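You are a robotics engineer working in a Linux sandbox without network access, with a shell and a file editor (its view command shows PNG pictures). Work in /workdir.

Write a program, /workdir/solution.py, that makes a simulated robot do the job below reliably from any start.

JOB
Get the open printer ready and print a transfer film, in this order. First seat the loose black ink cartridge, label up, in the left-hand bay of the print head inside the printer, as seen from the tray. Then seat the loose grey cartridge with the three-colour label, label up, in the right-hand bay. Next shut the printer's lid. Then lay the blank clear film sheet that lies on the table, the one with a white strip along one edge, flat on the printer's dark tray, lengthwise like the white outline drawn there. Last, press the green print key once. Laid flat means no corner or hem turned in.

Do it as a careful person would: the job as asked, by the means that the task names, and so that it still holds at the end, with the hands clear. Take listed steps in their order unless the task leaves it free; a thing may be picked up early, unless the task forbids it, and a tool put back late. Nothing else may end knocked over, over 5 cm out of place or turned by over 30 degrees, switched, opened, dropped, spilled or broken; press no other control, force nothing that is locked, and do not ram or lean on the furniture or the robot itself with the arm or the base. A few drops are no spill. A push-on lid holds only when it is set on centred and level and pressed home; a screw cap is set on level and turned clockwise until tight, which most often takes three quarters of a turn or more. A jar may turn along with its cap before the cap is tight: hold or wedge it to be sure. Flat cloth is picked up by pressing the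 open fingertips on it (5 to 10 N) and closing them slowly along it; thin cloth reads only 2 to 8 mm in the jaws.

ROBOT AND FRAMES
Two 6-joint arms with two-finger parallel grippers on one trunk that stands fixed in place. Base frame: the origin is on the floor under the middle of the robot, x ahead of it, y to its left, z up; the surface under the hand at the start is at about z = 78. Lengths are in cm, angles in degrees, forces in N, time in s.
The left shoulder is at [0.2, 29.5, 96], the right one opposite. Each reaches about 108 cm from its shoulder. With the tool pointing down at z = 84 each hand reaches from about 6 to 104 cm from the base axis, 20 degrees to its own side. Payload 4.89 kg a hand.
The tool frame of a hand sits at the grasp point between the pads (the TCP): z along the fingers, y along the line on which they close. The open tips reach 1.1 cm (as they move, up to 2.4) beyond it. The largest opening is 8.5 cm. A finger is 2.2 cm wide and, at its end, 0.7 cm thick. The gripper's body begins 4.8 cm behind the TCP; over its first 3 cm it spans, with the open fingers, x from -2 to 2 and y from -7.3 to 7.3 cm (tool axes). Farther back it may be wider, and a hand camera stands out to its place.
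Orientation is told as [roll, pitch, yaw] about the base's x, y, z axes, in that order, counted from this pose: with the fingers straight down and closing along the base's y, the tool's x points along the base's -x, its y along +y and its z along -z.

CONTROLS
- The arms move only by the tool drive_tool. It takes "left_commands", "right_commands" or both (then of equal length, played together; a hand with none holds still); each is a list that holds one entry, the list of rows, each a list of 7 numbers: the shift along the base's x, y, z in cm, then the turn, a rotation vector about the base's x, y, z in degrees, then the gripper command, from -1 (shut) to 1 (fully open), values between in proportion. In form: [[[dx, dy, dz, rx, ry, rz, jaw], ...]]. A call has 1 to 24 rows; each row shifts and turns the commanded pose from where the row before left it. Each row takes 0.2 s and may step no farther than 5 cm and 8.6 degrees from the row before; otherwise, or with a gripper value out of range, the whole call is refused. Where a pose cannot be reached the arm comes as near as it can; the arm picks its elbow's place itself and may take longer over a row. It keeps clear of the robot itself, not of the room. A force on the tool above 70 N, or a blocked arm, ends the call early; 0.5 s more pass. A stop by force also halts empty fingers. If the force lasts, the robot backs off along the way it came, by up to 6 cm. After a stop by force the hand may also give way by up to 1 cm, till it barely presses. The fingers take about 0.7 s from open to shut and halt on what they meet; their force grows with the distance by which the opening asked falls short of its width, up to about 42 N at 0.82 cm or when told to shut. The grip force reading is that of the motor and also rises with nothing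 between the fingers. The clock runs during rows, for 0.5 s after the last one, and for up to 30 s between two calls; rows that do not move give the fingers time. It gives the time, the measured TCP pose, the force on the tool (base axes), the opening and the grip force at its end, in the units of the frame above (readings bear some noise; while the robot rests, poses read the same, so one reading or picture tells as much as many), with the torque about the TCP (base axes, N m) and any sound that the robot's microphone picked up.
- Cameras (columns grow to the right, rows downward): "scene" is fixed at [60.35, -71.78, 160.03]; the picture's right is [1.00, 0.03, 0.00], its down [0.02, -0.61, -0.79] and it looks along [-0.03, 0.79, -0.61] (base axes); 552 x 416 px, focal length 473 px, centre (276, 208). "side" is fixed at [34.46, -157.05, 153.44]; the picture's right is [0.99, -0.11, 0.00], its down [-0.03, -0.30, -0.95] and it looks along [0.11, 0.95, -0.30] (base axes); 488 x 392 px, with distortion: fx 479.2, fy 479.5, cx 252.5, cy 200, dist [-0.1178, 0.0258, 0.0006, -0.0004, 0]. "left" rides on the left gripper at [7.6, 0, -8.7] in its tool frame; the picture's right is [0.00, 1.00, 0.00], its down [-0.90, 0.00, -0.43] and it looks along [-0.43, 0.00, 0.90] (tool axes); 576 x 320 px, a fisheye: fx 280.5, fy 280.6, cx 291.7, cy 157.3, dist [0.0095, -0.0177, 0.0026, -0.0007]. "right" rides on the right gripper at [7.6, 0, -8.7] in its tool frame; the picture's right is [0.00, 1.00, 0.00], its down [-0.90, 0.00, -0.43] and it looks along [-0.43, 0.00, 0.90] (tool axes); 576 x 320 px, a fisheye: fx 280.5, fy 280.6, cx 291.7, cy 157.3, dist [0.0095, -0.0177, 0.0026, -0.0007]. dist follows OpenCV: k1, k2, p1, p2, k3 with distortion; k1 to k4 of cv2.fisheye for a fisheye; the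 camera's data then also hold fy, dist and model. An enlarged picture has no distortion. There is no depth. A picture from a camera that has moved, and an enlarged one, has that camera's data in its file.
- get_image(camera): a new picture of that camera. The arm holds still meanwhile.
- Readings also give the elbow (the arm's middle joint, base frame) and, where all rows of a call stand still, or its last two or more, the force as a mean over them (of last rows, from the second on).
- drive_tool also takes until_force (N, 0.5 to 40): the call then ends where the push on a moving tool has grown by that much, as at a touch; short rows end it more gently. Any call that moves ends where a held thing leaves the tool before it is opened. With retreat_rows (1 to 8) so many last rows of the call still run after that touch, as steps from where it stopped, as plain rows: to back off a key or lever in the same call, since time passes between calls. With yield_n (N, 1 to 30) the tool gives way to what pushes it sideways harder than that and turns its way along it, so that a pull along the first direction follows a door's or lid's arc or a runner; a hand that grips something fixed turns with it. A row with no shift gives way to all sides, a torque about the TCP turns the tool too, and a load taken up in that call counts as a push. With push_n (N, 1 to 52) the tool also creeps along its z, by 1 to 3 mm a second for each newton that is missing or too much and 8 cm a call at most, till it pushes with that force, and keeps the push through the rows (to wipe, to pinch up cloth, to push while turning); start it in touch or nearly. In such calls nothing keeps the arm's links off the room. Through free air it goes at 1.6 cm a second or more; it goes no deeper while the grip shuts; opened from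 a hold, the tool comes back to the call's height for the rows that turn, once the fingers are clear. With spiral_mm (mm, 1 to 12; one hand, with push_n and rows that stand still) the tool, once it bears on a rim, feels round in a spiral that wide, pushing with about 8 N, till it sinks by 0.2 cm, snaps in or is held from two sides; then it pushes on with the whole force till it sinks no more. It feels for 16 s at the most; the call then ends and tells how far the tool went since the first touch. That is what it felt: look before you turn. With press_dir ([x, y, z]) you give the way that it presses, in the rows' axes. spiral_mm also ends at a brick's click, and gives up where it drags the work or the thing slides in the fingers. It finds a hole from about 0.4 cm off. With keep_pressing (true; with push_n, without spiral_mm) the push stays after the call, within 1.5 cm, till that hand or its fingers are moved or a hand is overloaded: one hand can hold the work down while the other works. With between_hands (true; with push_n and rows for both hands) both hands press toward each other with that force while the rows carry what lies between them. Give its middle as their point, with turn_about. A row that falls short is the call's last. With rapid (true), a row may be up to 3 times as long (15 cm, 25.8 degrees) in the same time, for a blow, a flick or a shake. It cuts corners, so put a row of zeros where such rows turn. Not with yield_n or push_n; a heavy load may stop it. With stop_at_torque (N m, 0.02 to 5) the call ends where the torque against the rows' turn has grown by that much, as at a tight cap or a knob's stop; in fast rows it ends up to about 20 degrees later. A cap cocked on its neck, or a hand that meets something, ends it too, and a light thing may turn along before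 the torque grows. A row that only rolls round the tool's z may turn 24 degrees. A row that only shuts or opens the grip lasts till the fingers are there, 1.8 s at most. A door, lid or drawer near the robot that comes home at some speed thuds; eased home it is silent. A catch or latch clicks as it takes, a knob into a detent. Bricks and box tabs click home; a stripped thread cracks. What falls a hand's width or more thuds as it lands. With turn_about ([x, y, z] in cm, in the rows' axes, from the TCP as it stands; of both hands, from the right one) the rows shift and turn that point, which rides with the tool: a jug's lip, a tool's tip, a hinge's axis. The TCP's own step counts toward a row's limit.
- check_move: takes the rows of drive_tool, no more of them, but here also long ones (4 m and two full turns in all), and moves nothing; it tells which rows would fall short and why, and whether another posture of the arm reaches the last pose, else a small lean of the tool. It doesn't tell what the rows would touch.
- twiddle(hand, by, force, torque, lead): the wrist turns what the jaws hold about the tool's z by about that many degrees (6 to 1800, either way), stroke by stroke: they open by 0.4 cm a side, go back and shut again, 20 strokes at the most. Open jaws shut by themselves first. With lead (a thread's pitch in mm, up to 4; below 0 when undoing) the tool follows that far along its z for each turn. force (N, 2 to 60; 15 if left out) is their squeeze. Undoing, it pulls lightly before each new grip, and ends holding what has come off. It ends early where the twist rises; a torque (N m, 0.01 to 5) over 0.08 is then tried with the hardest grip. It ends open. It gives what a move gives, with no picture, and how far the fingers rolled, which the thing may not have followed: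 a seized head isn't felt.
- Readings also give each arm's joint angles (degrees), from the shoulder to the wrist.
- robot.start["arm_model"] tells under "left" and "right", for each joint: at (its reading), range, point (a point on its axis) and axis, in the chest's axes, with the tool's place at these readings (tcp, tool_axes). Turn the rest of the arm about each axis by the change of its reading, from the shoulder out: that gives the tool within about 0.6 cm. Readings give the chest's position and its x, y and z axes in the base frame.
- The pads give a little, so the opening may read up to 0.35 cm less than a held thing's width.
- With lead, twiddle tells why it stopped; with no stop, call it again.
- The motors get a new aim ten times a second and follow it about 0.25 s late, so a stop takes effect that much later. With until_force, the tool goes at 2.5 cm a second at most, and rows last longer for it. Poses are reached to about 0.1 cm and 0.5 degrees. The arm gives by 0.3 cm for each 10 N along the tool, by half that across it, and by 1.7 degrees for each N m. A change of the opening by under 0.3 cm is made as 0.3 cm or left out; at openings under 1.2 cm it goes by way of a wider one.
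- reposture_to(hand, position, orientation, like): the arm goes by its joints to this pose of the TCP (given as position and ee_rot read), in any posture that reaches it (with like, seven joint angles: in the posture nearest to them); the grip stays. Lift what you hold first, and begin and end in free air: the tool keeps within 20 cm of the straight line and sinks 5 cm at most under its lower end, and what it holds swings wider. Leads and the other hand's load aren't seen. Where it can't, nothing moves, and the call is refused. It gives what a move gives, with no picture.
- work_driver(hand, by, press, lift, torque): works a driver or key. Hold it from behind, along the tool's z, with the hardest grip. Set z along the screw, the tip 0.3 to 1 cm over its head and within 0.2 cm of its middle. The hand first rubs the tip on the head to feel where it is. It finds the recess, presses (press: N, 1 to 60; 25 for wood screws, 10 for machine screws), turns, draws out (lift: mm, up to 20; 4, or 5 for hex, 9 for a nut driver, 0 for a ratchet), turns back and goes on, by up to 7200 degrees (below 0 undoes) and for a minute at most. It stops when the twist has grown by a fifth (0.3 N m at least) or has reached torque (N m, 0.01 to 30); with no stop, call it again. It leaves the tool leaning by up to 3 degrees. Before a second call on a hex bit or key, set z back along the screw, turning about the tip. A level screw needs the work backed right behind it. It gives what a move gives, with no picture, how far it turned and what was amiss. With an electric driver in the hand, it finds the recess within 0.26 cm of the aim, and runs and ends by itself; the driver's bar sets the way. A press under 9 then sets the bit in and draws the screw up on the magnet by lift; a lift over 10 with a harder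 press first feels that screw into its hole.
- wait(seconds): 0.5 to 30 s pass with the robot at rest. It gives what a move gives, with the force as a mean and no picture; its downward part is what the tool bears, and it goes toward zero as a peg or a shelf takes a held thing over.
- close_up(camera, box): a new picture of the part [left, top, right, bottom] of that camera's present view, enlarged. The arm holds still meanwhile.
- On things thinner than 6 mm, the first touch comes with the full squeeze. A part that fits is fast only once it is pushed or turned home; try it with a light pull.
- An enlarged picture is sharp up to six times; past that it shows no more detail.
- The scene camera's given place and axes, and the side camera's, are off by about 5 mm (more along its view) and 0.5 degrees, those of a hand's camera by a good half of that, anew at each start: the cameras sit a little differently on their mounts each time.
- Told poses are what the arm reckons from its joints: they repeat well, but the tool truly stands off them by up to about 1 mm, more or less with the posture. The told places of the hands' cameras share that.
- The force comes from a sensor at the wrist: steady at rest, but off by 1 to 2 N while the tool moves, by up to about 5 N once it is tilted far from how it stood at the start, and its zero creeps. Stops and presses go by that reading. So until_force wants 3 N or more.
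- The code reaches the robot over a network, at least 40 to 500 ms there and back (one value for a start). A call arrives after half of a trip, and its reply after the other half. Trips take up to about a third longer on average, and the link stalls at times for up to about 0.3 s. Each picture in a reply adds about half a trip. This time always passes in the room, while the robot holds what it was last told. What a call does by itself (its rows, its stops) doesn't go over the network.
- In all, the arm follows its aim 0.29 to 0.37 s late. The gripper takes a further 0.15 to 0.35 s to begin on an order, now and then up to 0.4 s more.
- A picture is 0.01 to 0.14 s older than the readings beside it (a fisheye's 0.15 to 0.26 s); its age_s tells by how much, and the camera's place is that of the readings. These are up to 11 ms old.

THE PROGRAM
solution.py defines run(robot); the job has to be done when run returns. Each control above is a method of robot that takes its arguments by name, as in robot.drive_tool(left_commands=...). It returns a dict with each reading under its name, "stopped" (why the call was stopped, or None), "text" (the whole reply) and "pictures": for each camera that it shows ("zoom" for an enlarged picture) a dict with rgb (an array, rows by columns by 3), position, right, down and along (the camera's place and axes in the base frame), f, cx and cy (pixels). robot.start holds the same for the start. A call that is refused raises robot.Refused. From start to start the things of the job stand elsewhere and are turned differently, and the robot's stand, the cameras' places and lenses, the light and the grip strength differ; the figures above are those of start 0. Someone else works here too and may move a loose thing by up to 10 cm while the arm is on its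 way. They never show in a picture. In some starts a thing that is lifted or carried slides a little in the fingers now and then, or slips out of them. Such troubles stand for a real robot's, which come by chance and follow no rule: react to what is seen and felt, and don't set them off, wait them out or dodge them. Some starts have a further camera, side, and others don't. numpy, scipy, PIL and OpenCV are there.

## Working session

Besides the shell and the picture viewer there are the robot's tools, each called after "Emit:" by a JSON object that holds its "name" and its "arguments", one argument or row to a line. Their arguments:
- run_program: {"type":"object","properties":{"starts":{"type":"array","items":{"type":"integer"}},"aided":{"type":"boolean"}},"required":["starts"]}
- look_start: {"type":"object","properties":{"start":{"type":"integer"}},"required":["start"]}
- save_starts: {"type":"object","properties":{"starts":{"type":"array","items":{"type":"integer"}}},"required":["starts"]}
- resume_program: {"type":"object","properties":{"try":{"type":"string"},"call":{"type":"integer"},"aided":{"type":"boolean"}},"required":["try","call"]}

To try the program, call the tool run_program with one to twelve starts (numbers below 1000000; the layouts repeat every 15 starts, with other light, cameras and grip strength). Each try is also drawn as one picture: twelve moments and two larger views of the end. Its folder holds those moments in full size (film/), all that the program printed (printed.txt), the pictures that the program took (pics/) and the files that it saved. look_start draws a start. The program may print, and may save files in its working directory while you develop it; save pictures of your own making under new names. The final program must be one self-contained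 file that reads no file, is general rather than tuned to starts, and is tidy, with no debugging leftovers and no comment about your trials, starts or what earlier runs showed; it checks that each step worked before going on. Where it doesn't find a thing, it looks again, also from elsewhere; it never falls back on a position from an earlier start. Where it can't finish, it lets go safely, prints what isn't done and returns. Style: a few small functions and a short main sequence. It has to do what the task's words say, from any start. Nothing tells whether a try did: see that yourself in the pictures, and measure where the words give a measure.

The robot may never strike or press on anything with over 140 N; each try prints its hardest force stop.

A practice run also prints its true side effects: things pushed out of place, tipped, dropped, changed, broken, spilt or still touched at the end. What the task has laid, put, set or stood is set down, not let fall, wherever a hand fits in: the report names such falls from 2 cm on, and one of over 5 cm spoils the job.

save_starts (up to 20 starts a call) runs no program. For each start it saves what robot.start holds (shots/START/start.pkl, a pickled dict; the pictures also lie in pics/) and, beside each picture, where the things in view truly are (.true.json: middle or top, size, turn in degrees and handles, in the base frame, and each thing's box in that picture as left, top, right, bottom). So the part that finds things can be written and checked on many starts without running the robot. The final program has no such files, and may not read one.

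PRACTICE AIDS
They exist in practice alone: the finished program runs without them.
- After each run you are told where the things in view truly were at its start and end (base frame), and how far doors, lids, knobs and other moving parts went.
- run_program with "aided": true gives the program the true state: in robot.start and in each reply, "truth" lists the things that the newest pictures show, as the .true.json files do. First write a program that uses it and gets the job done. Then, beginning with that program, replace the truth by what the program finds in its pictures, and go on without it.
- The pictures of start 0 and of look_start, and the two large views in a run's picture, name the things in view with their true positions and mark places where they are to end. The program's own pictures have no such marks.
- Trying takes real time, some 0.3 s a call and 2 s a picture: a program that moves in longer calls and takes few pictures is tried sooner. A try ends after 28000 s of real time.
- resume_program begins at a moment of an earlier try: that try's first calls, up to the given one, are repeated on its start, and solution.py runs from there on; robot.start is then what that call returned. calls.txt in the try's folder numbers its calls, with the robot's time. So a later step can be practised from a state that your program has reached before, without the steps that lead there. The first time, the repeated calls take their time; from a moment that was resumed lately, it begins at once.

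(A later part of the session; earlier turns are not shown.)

```bash
cd /workdir; cat > tr.py <<'E'
import json,glob,pickle
def truth(s):
    T={}
    for f in glob.glob(f'/workdir/shots/{s}/pics/*.true.json'):
        for t in json.load(open(f))['things']:
            T[t['name']]=t
    return T
def start(s): return pickle.load(open(f'/workdir/shots/{s}/start.pkl','rb'))
if __name__=='__main__':
  for s in range(20):
    T=truth(s); d=start(s)
    print('---',s,list(d['pictures']),d['left_position'],d['right_position'],d['chest position'],d['pictures']['scene']['position'], d['pictures']['scene']['rgb'].shape,d['pictures']['left']['rgb'].shape)
    for k,t in T.items():
        print('   ',k,{a:b for a,b in t.items() if a not in('name','box','size','tilt','moves','shut_open','foot_top_z','lies_open','corners') or (a=='tilt' and b)})
E
python3 tr.py
```

```text
--- 0 ['scene', 'right', 'left', 'side'] [36.6, 13.01, 129.29] [37.32, -10.79, 129.71] [0.01, -0.02, 95.99] [ 60.35 -71.78 160.03] (416, 552, 3) (320, 576, 3)
    black ink cartridge {'centre': [42.1, 19.0, 80.9], 'yaw': -81.0}
    black cartridge bay {'top': [84.8, 13.0, 84.0], 'yaw': -90.0}
    colour ink cartridge {'centre': [29.2, 29.9, 80.9], 'yaw': -144.0}
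    colour cartridge bay {'top': [84.8, 6.0, 84.0], 'yaw': -90.0}
    printer lid {'centre': [96.0, -1.0, 101.8], 'handles': [[97.7, -1.0, 109.1]], 'axis': [0.0, 1.0, 0.0], 'pivot': [94.3, -1.0, 93.0], 'now': 105.0}
    blank film {'centre': [30.0, -1.0, 78.0], 'top_z': 78.1, 'own_corners': [[40.5, -15.9, 78.0], [19.5, -15.9, 78.0], [19.5, 13.8, 78.0], [40.5, 13.8, 78.0]]}
    printer tray {'top': [63.5, -1.0, 81.5], 'yaw': -90.0}
    print key {'centre': [57.0, -18.3, 83.1], 'handles': [[57.0, -18.3, 83.5]], 'axis': [0.0, 0.0, -1.0], 'now': -0.0}
--- 1 ['scene', 'right', 'left', 'side'] [43.52, 18.89, 122.82] [45.11, -14.54, 122.74] [0.0, 0.01, 96.0] [ 79.38 -57.56 170.16] (416, 552, 3) (320, 576, 3)
    black ink cartridge {'centre': [39.4, 27.3, 80.9], 'yaw': -1.0}
    black cartridge bay {'top': [84.8, 13.0, 84.0], 'yaw': -90.0}
    colour ink cartridge {'centre': [30.7, 26.3, 80.9], 'yaw': -120.0}
    colour cartridge bay {'top': [84.8, 6.0, 84.0], 'yaw': -90.0}
    printer lid {'centre': [96.0, -1.0, 101.8], 'handles': [[97.7, -1.0, 109.1]], 'axis': [0.0, 1.0, 0.0], 'pivot': [94.3, -1.0, 93.0], 'now': 105.0}
    blank film {'centre': [30.0, -1.0, 78.0], 'top_z': 78.1, 'own_corners': [[40.5, -15.9, 78.0], [19.5, -15.9, 78.0], [19.5, 13.8, 78.0], [40.5, 13.8, 78.0]]}
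    printer tray {'top': [63.5, -1.0, 81.5], 'yaw': -90.0}
    print key {'centre': [57.0, -18.3, 83.1], 'handles': [[57.0, -18.3, 83.5]], 'axis': [0.0, 0.0, -1.0], 'now': -0.0}
    plant spray bottle trigger {'centre': [71.4, 27.0, 96.0], 'handles': [[70.8, 27.0, 95.5]], 'axis': [0.0, -1.0, 0.0], 'pivot': [71.9, 27.0, 98.3], 'now': -0.0}
    power key {'centre': [50.0, -18.3, 83.1], 'handles': [[50.0, -18.3, 83.5]], 'axis': [0.0, 0.0, -1.0], 'now': -0.0}
    clean key {'centre': [64.0, -18.3, 83.1], 'handles': [[64.0, -18.3, 83.5]], 'axis': [0.0, 0.0, -1.0], 'now': -0.0}
--- 2 ['scene', 'right', 'left', 'side'] [35.69, 15.12, 130.0] [44.33, -16.75, 124.82] [0.0, -0.01, 96.0] [ 13.07 -60.08 147.15] (416, 552, 3) (320, 576, 3)
    black ink cartridge {'centre': [40.1, 35.0, 80.9], 'yaw': -22.0}
    black cartridge bay {'top': [84.8, 13.0, 84.0], 'yaw': -90.0}
    colour ink cartridge {'centre': [36.1, 16.7, 80.9], 'yaw': -33.0}
    colour cartridge bay {'top': [84.8, 6.0, 84.0], 'yaw': -90.0}
    printer lid {'centre': [96.0, -1.0, 101.8], 'handles': [[97.7, -1.0, 109.1]], 'axis': [0.0, 1.0, 0.0], 'pivot': [94.3, -1.0, 93.0], 'now': 105.0}
    blank film {'centre': [30.0, -1.0, 78.0], 'top_z': 78.1, 'own_corners': [[40.5, -15.9, 78.0], [19.5, -15.9, 78.0], [19.5, 13.8, 78.0], [40.5, 13.8, 78.0]]}
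    printer tray {'top': [63.5, -1.0, 81.5], 'yaw': -90.0}
    print key {'centre': [57.0, -18.3, 83.1], 'handles': [[57.0, -18.3, 83.5]], 'axis': [0.0, 0.0, -1.0], 'now': -0.0}
    power key {'centre': [50.0, -18.3, 83.1], 'handles': [[50.0, -18.3, 83.5]], 'axis': [0.0, 0.0, -1.0], 'now': -0.0}
--- 3 ['scene', 'right', 'left', 'side'] [35.51, 15.56, 129.8] [35.43, -15.75, 132.68] [0.0, -0.0, 96.0] [ 65.54 -47.46 182.05] (416, 552, 3) (320, 576, 3)
    black ink cartridge {'centre': [39.3, 17.4, 80.9], 'yaw': 171.0}
    black cartridge bay {'top': [84.8, 13.0, 84.0], 'yaw': -90.0}
    colour ink cartridge {'centre': [33.0, 37.3, 80.9], 'yaw': -112.0}
    colour cartridge bay {'top': [84.8, 6.0, 84.0], 'yaw': -90.0}
    printer lid {'centre': [96.0, -1.0, 101.8], 'handles': [[97.7, -1.0, 109.1]], 'axis': [0.0, 1.0, 0.0], 'pivot': [94.3, -1.0, 93.0], 'now': 105.0}
    blank film {'centre': [30.0, -1.0, 78.0], 'top_z': 78.1, 'own_corners': [[40.5, -15.8, 78.0], [19.5, -15.8, 78.0], [19.5, 13.8, 78.0], [40.5, 13.8, 78.0]]}
    printer tray {'top': [63.5, -1.0, 81.5], 'yaw': -90.0}
    print key {'centre': [57.0, -18.2, 83.1], 'handles': [[57.0, -18.2, 83.5]], 'axis': [0.0, 0.0, -1.0], 'now': -0.0}
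--- 4 ['scene', 'right', 'left', 'side'] [36.07, 14.31, 129.45] [37.43, -10.14, 123.27] [0.0, 0.0, 95.99] [ 78.65 -65.85 152.86] (416, 552, 3) (320, 576, 3)
    black ink cartridge {'centre': [49.0, 25.0, 80.9], 'yaw': -90.0}
    black cartridge bay {'top': [89.8, 13.0, 84.0], 'yaw': -90.0}
    colour ink cartridge {'centre': [47.3, 43.7, 80.9], 'yaw': 173.0}
    colour cartridge bay {'top': [89.8, 6.0, 84.0], 'yaw': -90.0}
    printer lid {'centre': [101.0, -1.0, 101.8], 'handles': [[102.7, -1.0, 109.1]], 'axis': [0.0, 1.0, 0.0], 'pivot': [99.3, -1.0, 93.0], 'now': 105.0}
    blank film {'centre': [35.0, -1.0, 78.0], 'top_z': 78.1, 'own_corners': [[45.5, -15.8, 78.0], [24.5, -15.8, 78.0], [24.5, 13.8, 78.0], [45.5, 13.8, 78.0]]}
    printer tray {'top': [68.5, -1.0, 81.5], 'yaw': -90.0}
    print key {'centre': [62.0, -18.2, 83.1], 'handles': [[62.0, -18.2, 83.5]], 'axis': [0.0, 0.0, -1.0], 'now': -0.0}
    power key {'centre': [55.0, -18.2, 83.1], 'handles': [[55.0, -18.2, 83.5]], 'axis': [0.0, 0.0, -1.0], 'now': -0.0}
--- 5 ['scene', 'right', 'left', 'side'] [42.51, 21.11, 124.77] [36.57, -13.09, 129.83] [0.0, -0.0, 96.01] [ 61.82 -60.97 168.63] (416, 552, 3) (320, 576, 3)
    black ink cartridge {'centre': [45.5, 27.0, 80.9], 'yaw': 20.0}
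    black cartridge bay {'top': [89.8, 18.0, 84.0], 'yaw': -90.0}
    colour ink cartridge {'centre': [31.8, 19.5, 80.9], 'yaw': -94.0, 'tilt': 1}
    colour cartridge bay {'top': [89.8, 11.0, 84.0], 'yaw': -90.0}
    printer lid {'centre': [101.0, 4.0, 101.8], 'handles': [[102.7, 4.0, 109.1]], 'axis': [0.0, 1.0, 0.0], 'pivot': [99.3, 4.0, 93.0], 'now': 105.0}
    blank film {'centre': [35.0, 4.0, 78.0], 'top_z': 78.1, 'own_corners': [[45.5, -10.9, 78.0], [24.5, -10.8, 78.0], [24.5, 18.9, 78.0], [45.5, 18.8, 78.0]]}
    printer tray {'top': [68.5, 4.0, 81.5], 'yaw': -90.0}
    print key {'centre': [62.0, -13.3, 83.1], 'handles': [[62.0, -13.3, 83.5]], 'axis': [0.0, 0.0, -1.0], 'now': -0.0}
--- 6 ['scene', 'right', 'left', 'side'] [47.49, 29.79, 124.7] [36.5, -13.29, 127.32] [-0.0, 0.0, 95.99] [ 65.21 -48.41 180.81] (416, 552, 3) (320, 576, 3)
    black ink cartridge {'centre': [33.1, 25.5, 80.9], 'yaw': 137.0}
    black cartridge bay {'top': [84.8, 18.0, 84.0], 'yaw': -90.0}
    colour ink cartridge {'centre': [25.5, 25.1, 80.9], 'yaw': 134.0}
    colour cartridge bay {'top': [84.8, 11.0, 84.0], 'yaw': -90.0}
    printer lid {'centre': [96.0, 4.0, 101.8], 'handles': [[97.7, 4.0, 109.1]], 'axis': [0.0, 1.0, 0.0], 'pivot': [94.3, 4.0, 93.0], 'now': 105.0}
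    blank film {'centre': [30.0, 4.0, 78.0], 'top_z': 78.1, 'own_corners': [[40.5, -10.9, 78.0], [19.5, -10.9, 78.0], [19.5, 18.8, 78.0], [40.5, 18.8, 78.0]]}
    printer tray {'top': [63.5, 4.0, 81.5], 'yaw': -90.0}
    print key {'centre': [57.0, -13.3, 83.1], 'handles': [[57.0, -13.3, 83.5]], 'axis': [0.0, 0.0, -1.0], 'now': -0.0}
    plant spray bottle trigger {'centre': [71.4, 32.0, 96.0], 'handles': [[70.8, 32.0, 95.5]], 'axis': [0.0, -1.0, 0.0], 'pivot': [71.9, 32.0, 98.3], 'now': -0.0}
--- 7 ['scene', 'right', 'left', 'side'] [46.2, 31.79, 125.21] [36.94, -12.02, 126.19] [0.0, -0.0, 96.0] [ 81.07 -65.38 147.66] (416, 552, 3) (320, 576, 3)
    black ink cartridge {'centre': [38.4, 34.8, 80.9], 'yaw': 7.0}
    black cartridge bay {'top': [84.8, 18.0, 84.0], 'yaw': -90.0}
    colour ink cartridge {'centre': [30.4, 24.2, 80.9], 'yaw': -58.0}
    colour cartridge bay {'top': [84.8, 11.0, 84.0], 'yaw': -90.0}
    printer lid {'centre': [96.0, 4.0, 101.8], 'handles': [[97.7, 4.0, 109.1]], 'axis': [0.0, 1.0, 0.0], 'pivot': [94.3, 4.0, 93.0], 'now': 105.0}
    blank film {'centre': [30.0, 4.0, 78.0], 'top_z': 78.1, 'own_corners': [[40.5, -10.8, 78.0], [19.5, -10.8, 78.0], [19.5, 18.8, 78.0], [40.5, 18.8, 78.0]]}
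    printer tray {'top': [63.5, 4.0, 81.5], 'yaw': -90.0}
    print key {'centre': [57.0, -13.2, 83.1], 'handles': [[57.0, -13.2, 83.5]], 'axis': [0.0, 0.0, -1.0], 'now': -0.0}
    plant spray bottle trigger {'centre': [71.4, 32.0, 96.0], 'handles': [[70.8, 32.0, 95.5]], 'axis': [0.0, -1.0, 0.0], 'pivot': [71.9, 32.0, 98.3], 'now': -0.0}
    power key {'centre': [50.0, -13.2, 83.1], 'handles': [[50.0, -13.2, 83.5]], 'axis': [0.0, 0.0, -1.0], 'now': -0.0}
--- 8 ['scene', 'right', 'left', 'side'] [47.8, 29.22, 122.2] [36.03, -14.44, 131.98] [-0.01, -0.0, 95.99] [ 74.1  -70.35 154.81] (416, 552, 3) (320, 576, 3)
    black ink cartridge {'centre': [41.5, 28.3, 80.9], 'yaw': -84.0}
    black cartridge bay {'top': [84.8, 13.0, 84.0], 'yaw': -90.0}
    colour ink cartridge {'centre': [34.5, 36.3, 80.9], 'yaw': -95.0}
    colour cartridge bay {'top': [84.8, 6.0, 84.0], 'yaw': -90.0}
    printer lid {'centre': [96.0, -1.0, 101.8], 'handles': [[97.7, -1.0, 109.1]], 'axis': [0.0, 1.0, 0.0], 'pivot': [94.3, -1.0, 93.0], 'now': 105.0}
    blank film {'centre': [30.0, -1.0, 78.0], 'top_z': 78.1, 'own_corners': [[40.5, -15.8, 78.0], [19.5, -15.8, 78.0], [19.5, 13.8, 78.0], [40.5, 13.8, 78.0]]}
    printer tray {'top': [63.5, -1.0, 81.5], 'yaw': -90.0}
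    print key {'centre': [57.0, -18.2, 83.1], 'handles': [[57.0, -18.2, 83.5]], 'axis': [0.0, 0.0, -1.0], 'now': -0.0}
    plant spray bottle trigger {'centre': [71.4, 27.0, 96.0], 'handles': [[70.8, 27.0, 95.5]], 'axis': [0.0, -1.0, 0.0], 'pivot': [71.9, 27.0, 98.3], 'now': -0.0}
    lamp arm {'centre': [90.3, 38.7, 122.6], 'handles': [[87.1, 52.2, 141.0]], 'axis': [0.0, 0.0, 1.0], 'pivot': [92.5, 30.0, 83.2], 'now': 0.0}
    round brush {'centre': [74.3, 35.8, 88.9], 'yaw': -17.0, 'tilt': 24}
    flat brush {'centre': [73.0, 40.8, 89.0], 'yaw': -158.0, 'tilt': 25}
--- 9 ['scene', 'right', 'left', 'side'] [35.65, 15.35, 127.78] [35.84, -14.8, 127.2] [0.0, 0.01, 95.99] [ 75.26 -44.76 177.8 ] (416, 552, 3) (320, 576, 3)
    black ink cartridge {'centre': [38.9, 30.7, 80.9], 'yaw': 93.0}
    black cartridge bay {'top': [84.8, 13.0, 84.0], 'yaw': -90.0}
    colour ink cartridge {'centre': [36.9, 22.9, 80.9], 'yaw': -158.0}
    colour cartridge bay {'top': [84.8, 6.0, 84.0], 'yaw': -90.0}
    printer lid {'centre': [96.0, -1.0, 101.8], 'handles': [[97.7, -1.0, 109.1]], 'axis': [0.0, 1.0, 0.0], 'pivot': [94.3, -1.0, 93.0], 'now': 105.0}
    blank film {'centre': [30.0, -1.0, 78.0], 'top_z': 78.1, 'own_corners': [[40.5, -15.8, 78.0], [19.5, -15.8, 78.0], [19.5, 13.8, 78.0], [40.5, 13.8, 78.0]]}
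    printer tray {'top': [63.5, -1.0, 81.5], 'yaw': -90.0}
    print key {'centre': [57.0, -18.2, 83.1], 'handles': [[57.0, -18.2, 83.5]], 'axis': [0.0, 0.0, -1.0], 'now': -0.0}
--- 10 ['scene', 'right', 'left', 'side'] [48.23, 28.56, 125.23] [46.31, -10.16, 120.05] [-0.01, -0.01, 96.0] [ 80.14 -43.08 175.77] (416, 552, 3) (320, 576, 3)
    black ink cartridge {'centre': [45.7, 34.9, 80.9], 'yaw': 90.0}
    black cartridge bay {'top': [89.8, 18.0, 84.0], 'yaw': -90.0}
    colour ink cartridge {'centre': [42.7, 47.6, 80.9], 'yaw': -16.0}
    colour cartridge bay {'top': [89.8, 11.0, 84.0], 'yaw': -90.0}
    printer lid {'centre': [101.0, 4.0, 101.8], 'handles': [[102.7, 4.0, 109.1]], 'axis': [0.0, 1.0, 0.0], 'pivot': [99.3, 4.0, 93.0], 'now': 105.0}
    blank film {'centre': [35.0, 4.0, 78.0], 'top_z': 78.1, 'own_corners': [[45.5, -10.9, 78.0], [24.5, -10.9, 78.0], [24.5, 18.8, 78.0], [45.5, 18.8, 78.0]]}
    printer tray {'top': [68.5, 4.0, 81.5], 'yaw': -90.0}
    print key {'centre': [62.0, -13.3, 83.1], 'handles': [[62.0, -13.3, 83.5]], 'axis': [0.0, 0.0, -1.0], 'now': -0.0}
    power key {'centre': [55.0, -13.3, 83.1], 'handles': [[55.0, -13.3, 83.5]], 'axis': [0.0, 0.0, -1.0], 'now': -0.0}
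    plant spray bottle trigger {'centre': [76.4, 32.0, 96.0], 'handles': [[75.8, 32.0, 95.5]], 'axis': [0.0, -1.0, 0.0], 'pivot': [76.9, 32.0, 98.3], 'now': -0.0}
    clean key {'centre': [69.0, -13.3, 83.1], 'handles': [[69.0, -13.3, 83.5]], 'axis': [0.0, 0.0, -1.0], 'now': -0.0}
--- 11 ['scene', 'right', 'left', 'side'] [34.54, 17.68, 131.75] [37.67, -9.6, 126.43] [0.02, -0.01, 96.0] [ 66.13  67.88 171.85] (416, 552, 3) (320, 576, 3)
    black ink cartridge {'centre': [41.1, 34.8, 80.9], 'yaw': 141.0}
    black cartridge bay {'top': [84.8, 18.0, 84.0], 'yaw': -90.0}
    colour ink cartridge {'centre': [33.8, 19.3, 80.9], 'yaw': -128.0}
    colour cartridge bay {'top': [84.8, 11.0, 84.0], 'yaw': -90.0}
    printer lid {'centre': [96.0, 4.0, 101.8], 'handles': [[97.7, 4.0, 109.1]], 'axis': [0.0, 1.0, 0.0], 'pivot': [94.3, 4.0, 93.0], 'now': 105.0}
    blank film {'centre': [30.0, 3.9, 78.0], 'top_z': 78.1, 'own_corners': [[40.5, -10.9, 78.0], [19.5, -10.9, 78.0], [19.5, 18.8, 78.0], [40.5, 18.8, 78.0]]}
    printer tray {'top': [63.5, 4.0, 81.5], 'yaw': -90.0}
    print key {'centre': [57.0, -13.3, 83.1], 'handles': [[57.0, -13.3, 83.5]], 'axis': [0.0, 0.0, -1.0], 'now': -0.0}
--- 12 ['scene', 'right', 'left', 'side'] [43.77, 18.25, 122.85] [36.57, -13.0, 129.62] [0.01, -0.01, 96.01] [ 60.82 -66.07 164.72] (416, 552, 3) (320, 576, 3)
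    black ink cartridge {'centre': [40.4, 32.1, 80.9], 'yaw': -135.0}
    black cartridge bay {'top': [84.8, 13.0, 84.0], 'yaw': -90.0}
    colour ink cartridge {'centre': [30.5, 37.4, 80.9], 'yaw': 24.0}
    colour cartridge bay {'top': [84.8, 6.0, 84.0], 'yaw': -90.0}
    printer lid {'centre': [96.0, -1.0, 101.8], 'handles': [[97.7, -1.0, 109.1]], 'axis': [0.0, 1.0, 0.0], 'pivot': [94.3, -1.0, 93.0], 'now': 105.0}
    blank film {'centre': [30.0, -1.0, 78.0], 'top_z': 78.1, 'own_corners': [[40.5, -15.9, 78.0], [19.5, -15.9, 78.0], [19.5, 13.8, 78.0], [40.5, 13.8, 78.0]]}
    printer tray {'top': [63.5, -1.0, 81.5], 'yaw': -90.0}
    print key {'centre': [57.0, -18.3, 83.1], 'handles': [[57.0, -18.3, 83.5]], 'axis': [0.0, 0.0, -1.0], 'now': -0.0}
    plant spray bottle trigger {'centre': [71.4, 27.0, 96.0], 'handles': [[70.8, 27.0, 95.5]], 'axis': [0.0, -1.0, 0.0], 'pivot': [71.9, 27.0, 98.3], 'now': -0.0}
--- 13 ['scene', 'right', 'left', 'side'] [34.01, 18.75, 131.25] [35.95, -14.63, 132.33] [-0.01, 0.01, 96.0] [ 59.91  70.91 176.27] (416, 552, 3) (320, 576, 3)
    black ink cartridge {'centre': [46.3, 30.1, 80.9], 'yaw': -138.0}
    black cartridge bay {'top': [89.8, 13.0, 84.0], 'yaw': -90.0}
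    colour ink cartridge {'centre': [44.7, 37.9, 80.9], 'yaw': 104.0}
    colour cartridge bay {'top': [89.8, 6.0, 84.0], 'yaw': -90.0}
    printer lid {'centre': [101.0, -1.0, 101.8], 'handles': [[102.7, -1.0, 109.1]], 'axis': [0.0, 1.0, 0.0], 'pivot': [99.3, -1.0, 93.0], 'now': 105.0}
    blank film {'centre': [35.0, -1.0, 78.0], 'top_z': 78.1, 'own_corners': [[45.5, -15.8, 78.0], [24.5, -15.8, 78.0], [24.5, 13.8, 78.0], [45.5, 13.8, 78.0]]}
    printer tray {'top': [68.5, -1.0, 81.5], 'yaw': -90.0}
    print key {'centre': [62.0, -18.2, 83.1], 'handles': [[62.0, -18.2, 83.5]], 'axis': [0.0, 0.0, -1.0], 'now': -0.0}
--- 14 ['scene', 'right', 'left', 'side'] [41.0, 23.82, 127.48] [35.69, -15.28, 127.55] [-0.01, 0.0, 96.0] [ 70.7  -61.25 171.12] (416, 552, 3) (320, 576, 3)
    black ink cartridge {'centre': [30.2, 16.5, 80.9], 'yaw': 104.0}
    black cartridge bay {'top': [84.8, 13.0, 84.0], 'yaw': -90.0}
    colour ink cartridge {'centre': [28.3, 33.1, 80.9], 'yaw': 90.0}
    colour cartridge bay {'top': [84.8, 6.0, 84.0], 'yaw': -90.0}
    printer lid {'centre': [96.0, -1.0, 101.8], 'handles': [[97.7, -1.0, 109.1]], 'axis': [0.0, 1.0, 0.0], 'pivot': [94.3, -1.0, 93.0], 'now': 105.0}
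    blank film {'centre': [30.0, -1.0, 78.0], 'top_z': 78.1, 'own_corners': [[40.5, -15.8, 78.0], [19.5, -15.8, 78.0], [19.5, 13.8, 78.0], [40.5, 13.8, 78.0]]}
    printer tray {'top': [63.5, -1.0, 81.5], 'yaw': -90.0}
    print key {'centre': [57.0, -18.2, 83.1], 'handles': [[57.0, -18.2, 83.5]], 'axis': [0.0, 0.0, -1.0], 'now': -0.0}
    plant spray bottle trigger {'centre': [71.4, 27.0, 96.0], 'handles': [[70.8, 27.0, 95.5]], 'axis': [0.0, -1.0, 0.0], 'pivot': [71.9, 27.0, 98.3], 'now': -0.0}
--- 15 ['scene', 'right', 'left', 'side'] [42.24, 21.63, 126.06] [45.35, -13.85, 120.05] [0.0, 0.01, 96.0] [ 29.43 -75.65 150.2 ] (416, 552, 3) (320, 576, 3)
    black ink cartridge {'centre': [42.1, 19.0, 80.9], 'yaw': -81.0}
    black cartridge bay {'top': [84.8, 13.0, 84.0], 'yaw': -90.0}
    colour ink cartridge {'centre': [29.2, 29.9, 80.9], 'yaw': -143.0}
    colour cartridge bay {'top': [84.8, 6.0, 84.0], 'yaw': -90.0}
    printer lid {'centre': [96.0, -1.0, 101.8], 'handles': [[97.7, -1.0, 109.1]], 'axis': [0.0, 1.0, 0.0], 'pivot': [94.3, -1.0, 93.0], 'now': 105.0}
    blank film {'centre': [30.0, -1.0, 78.0], 'top_z': 78.1, 'own_corners': [[40.5, -15.8, 78.0], [19.5, -15.8, 78.0], [19.5, 13.8, 78.0], [40.5, 13.8, 78.0]]}
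    printer tray {'centre': [63.5, -1.0, 81.1], 'axis': [1.0, 0.0, 0.0], 'now': 0.0}
    print key {'centre': [57.0, -18.2, 83.1], 'handles': [[57.0, -18.2, 83.5]], 'axis': [0.0, 0.0, -1.0], 'now': -0.0}
    power key {'centre': [50.0, -18.2, 83.1], 'handles': [[50.0, -18.2, 83.5]], 'axis': [0.0, 0.0, -1.0], 'now': -0.0}
    clean key {'centre': [64.0, -18.2, 83.1], 'handles': [[64.0, -18.2, 83.5]], 'axis': [0.0, 0.0, -1.0], 'now': -0.0}
    plant spray bottle trigger {'centre': [71.4, 27.0, 96.0], 'handles': [[70.8, 27.0, 95.5]], 'axis': [0.0, -1.0, 0.0], 'pivot': [71.9, 27.0, 98.3], 'now': -0.0}
--- 16 ['scene', 'right', 'left', 'side'] [36.33, 13.63, 126.48] [36.56, -12.96, 131.1] [-0.0, 0.03, 95.99] [ 56.46  72.91 170.51] (416, 552, 3) (320, 576, 3)
    black ink cartridge {'centre': [39.4, 27.3, 80.9], 'yaw': -1.0}
    black cartridge bay {'top': [84.8, 13.0, 84.0], 'yaw': -90.0}
    colour ink cartridge {'centre': [30.7, 26.3, 80.9], 'yaw': -120.0}
    colour cartridge bay {'top': [84.8, 6.0, 84.0], 'yaw': -90.0}
    printer lid {'centre': [96.0, -1.0, 101.8], 'handles': [[97.7, -1.0, 109.1]], 'axis': [0.0, 1.0, 0.0], 'pivot': [94.3, -1.0, 93.0], 'now': 105.0}
    blank film {'centre': [30.0, -1.0, 78.0], 'top_z': 78.1, 'own_corners': [[40.5, -15.9, 78.0], [19.5, -15.9, 78.0], [19.5, 13.8, 78.0], [40.5, 13.8, 78.0]]}
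    printer tray {'top': [63.5, -1.0, 81.5], 'yaw': -90.0}
    print key {'centre': [57.0, -18.3, 83.1], 'handles': [[57.0, -18.3, 83.5]], 'axis': [0.0, 0.0, -1.0], 'now': -0.0}
--- 17 ['scene', 'right', 'left', 'side'] [42.15, 21.74, 128.28] [45.07, -14.76, 123.5] [0.02, 0.01, 96.02] [ 79.49  82.31 203.76] (416, 552, 3) (320, 576, 3)
    black ink cartridge {'centre': [40.1, 35.0, 80.9], 'yaw': -22.0}
    black cartridge bay {'top': [84.8, 13.0, 84.0], 'yaw': -90.0}
    colour ink cartridge {'centre': [36.1, 16.7, 80.9], 'yaw': -33.0}
    colour cartridge bay {'top': [84.8, 6.0, 84.0], 'yaw': -90.0}
    printer lid {'centre': [96.0, -1.0, 101.8], 'handles': [[97.7, -1.0, 109.1]], 'axis': [0.0, 1.0, 0.0], 'pivot': [94.3, -1.0, 93.0], 'now': 105.0}
    blank film {'centre': [30.0, -1.0, 78.0], 'top_z': 78.1, 'own_corners': [[40.5, -15.9, 78.0], [19.5, -15.9, 78.0], [19.5, 13.8, 78.0], [40.5, 13.8, 78.0]]}
    printer tray {'top': [63.5, -1.0, 81.5], 'yaw': -90.0}
    print key {'centre': [57.0, -18.3, 83.1], 'handles': [[57.0, -18.3, 83.5]], 'axis': [0.0, 0.0, -1.0], 'now': -0.0}
    power key {'centre': [50.0, -18.3, 83.1], 'handles': [[50.0, -18.3, 83.5]], 'axis': [0.0, 0.0, -1.0], 'now': -0.0}
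    plant spray bottle trigger {'centre': [71.4, 27.0, 96.0], 'handles': [[70.8, 27.0, 95.5]], 'axis': [0.0, -1.0, 0.0], 'pivot': [71.9, 27.0, 98.3], 'now': -0.0}
    clean key {'centre': [64.0, -18.3, 83.1], 'handles': [[64.0, -18.3, 83.5]], 'axis': [0.0, 0.0, -1.0], 'now': -0.0}
--- 18 ['scene', 'right', 'left', 'side'] [35.1, 16.49, 129.57] [43.79, -18.24, 122.09] [0.01, 0.01, 96.01] [ 61.64  65.02 182.99] (416, 552, 3) (320, 576, 3)
    black ink cartridge {'centre': [39.3, 17.4, 80.9], 'yaw': 171.0}
    black cartridge bay {'top': [84.8, 13.0, 84.0], 'yaw': -90.0}
    colour ink cartridge {'centre': [33.0, 37.3, 80.9], 'yaw': -112.0}
    colour cartridge bay {'top': [84.8, 6.0, 84.0], 'yaw': -90.0}
    printer lid {'centre': [96.0, -1.0, 101.8], 'handles': [[97.7, -1.0, 109.1]], 'axis': [0.0, 1.0, 0.0], 'pivot': [94.3, -1.0, 93.0], 'now': 105.0}
    blank film {'centre': [30.0, -1.0, 78.0], 'top_z': 78.1, 'own_corners': [[40.5, -15.8, 78.0], [19.5, -15.8, 78.0], [19.5, 13.8, 78.0], [40.5, 13.8, 78.0]]}
    printer tray {'top': [63.5, -1.0, 81.5], 'yaw': -90.0}
    print key {'centre': [57.0, -18.2, 83.1], 'handles': [[57.0, -18.2, 83.5]], 'axis': [0.0, 0.0, -1.0], 'now': -0.0}
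    power key {'centre': [50.0, -18.2, 83.1], 'handles': [[50.0, -18.2, 83.5]], 'axis': [0.0, 0.0, -1.0], 'now': -0.0}
    clean key {'centre': [64.0, -18.2, 83.1], 'handles': [[64.0, -18.2, 83.5]], 'axis': [0.0, 0.0, -1.0], 'now': -0.0}
--- 19 ['scene', 'right', 'left', 'side'] [33.43, 19.72, 131.44] [45.47, -13.51, 122.31] [0.01, 0.01, 96.02] [ 81.72 -49.58 172.55] (416, 552, 3) (320, 576, 3)
    black ink cartridge {'centre': [49.0, 25.0, 80.9], 'yaw': -90.0}
    black cartridge bay {'top': [89.8, 13.0, 84.0], 'yaw': -90.0}
    colour ink cartridge {'centre': [47.3, 43.7, 80.9], 'yaw': 173.0}
    colour cartridge bay {'top': [89.8, 6.0, 84.0], 'yaw': -90.0}
    printer lid {'centre': [101.0, -1.0, 101.8], 'handles': [[102.7, -1.0, 109.1]], 'axis': [0.0, 1.0, 0.0], 'pivot': [99.3, -1.0, 93.0], 'now': 105.0}
    blank film {'centre': [35.0, -1.0, 78.0], 'top_z': 78.1, 'own_corners': [[45.5, -15.9, 78.0], [24.5, -15.9, 78.0], [24.5, 13.8, 78.0], [45.5, 13.8, 78.0]]}
    printer tray {'top': [68.5, -1.0, 81.5], 'yaw': -90.0}
    print key {'centre': [62.0, -18.3, 83.1], 'handles': [[62.0, -18.3, 83.5]], 'axis': [0.0, 0.0, -1.0], 'now': -0.0}
    power key {'centre': [55.0, -18.3, 83.1], 'handles': [[55.0, -18.3, 83.5]], 'axis': [0.0, 0.0, -1.0], 'now': -0.0}
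```

```bash
cd /workdir; mkdir -p v; python3 -c "
from tr import *
import numpy as np
from PIL import Image
for cam in ['left','scene']:
    ims=[start(s)['pictures'][cam]['rgb'] for s in range(15)]
    rows=[np.hstack(ims[i*3:i*3+3]) for i in range(5)]
    Image.fromarray(np.vstack(rows)).save(f'v/all_{cam}.png')
"
```

```text
(no output)
```

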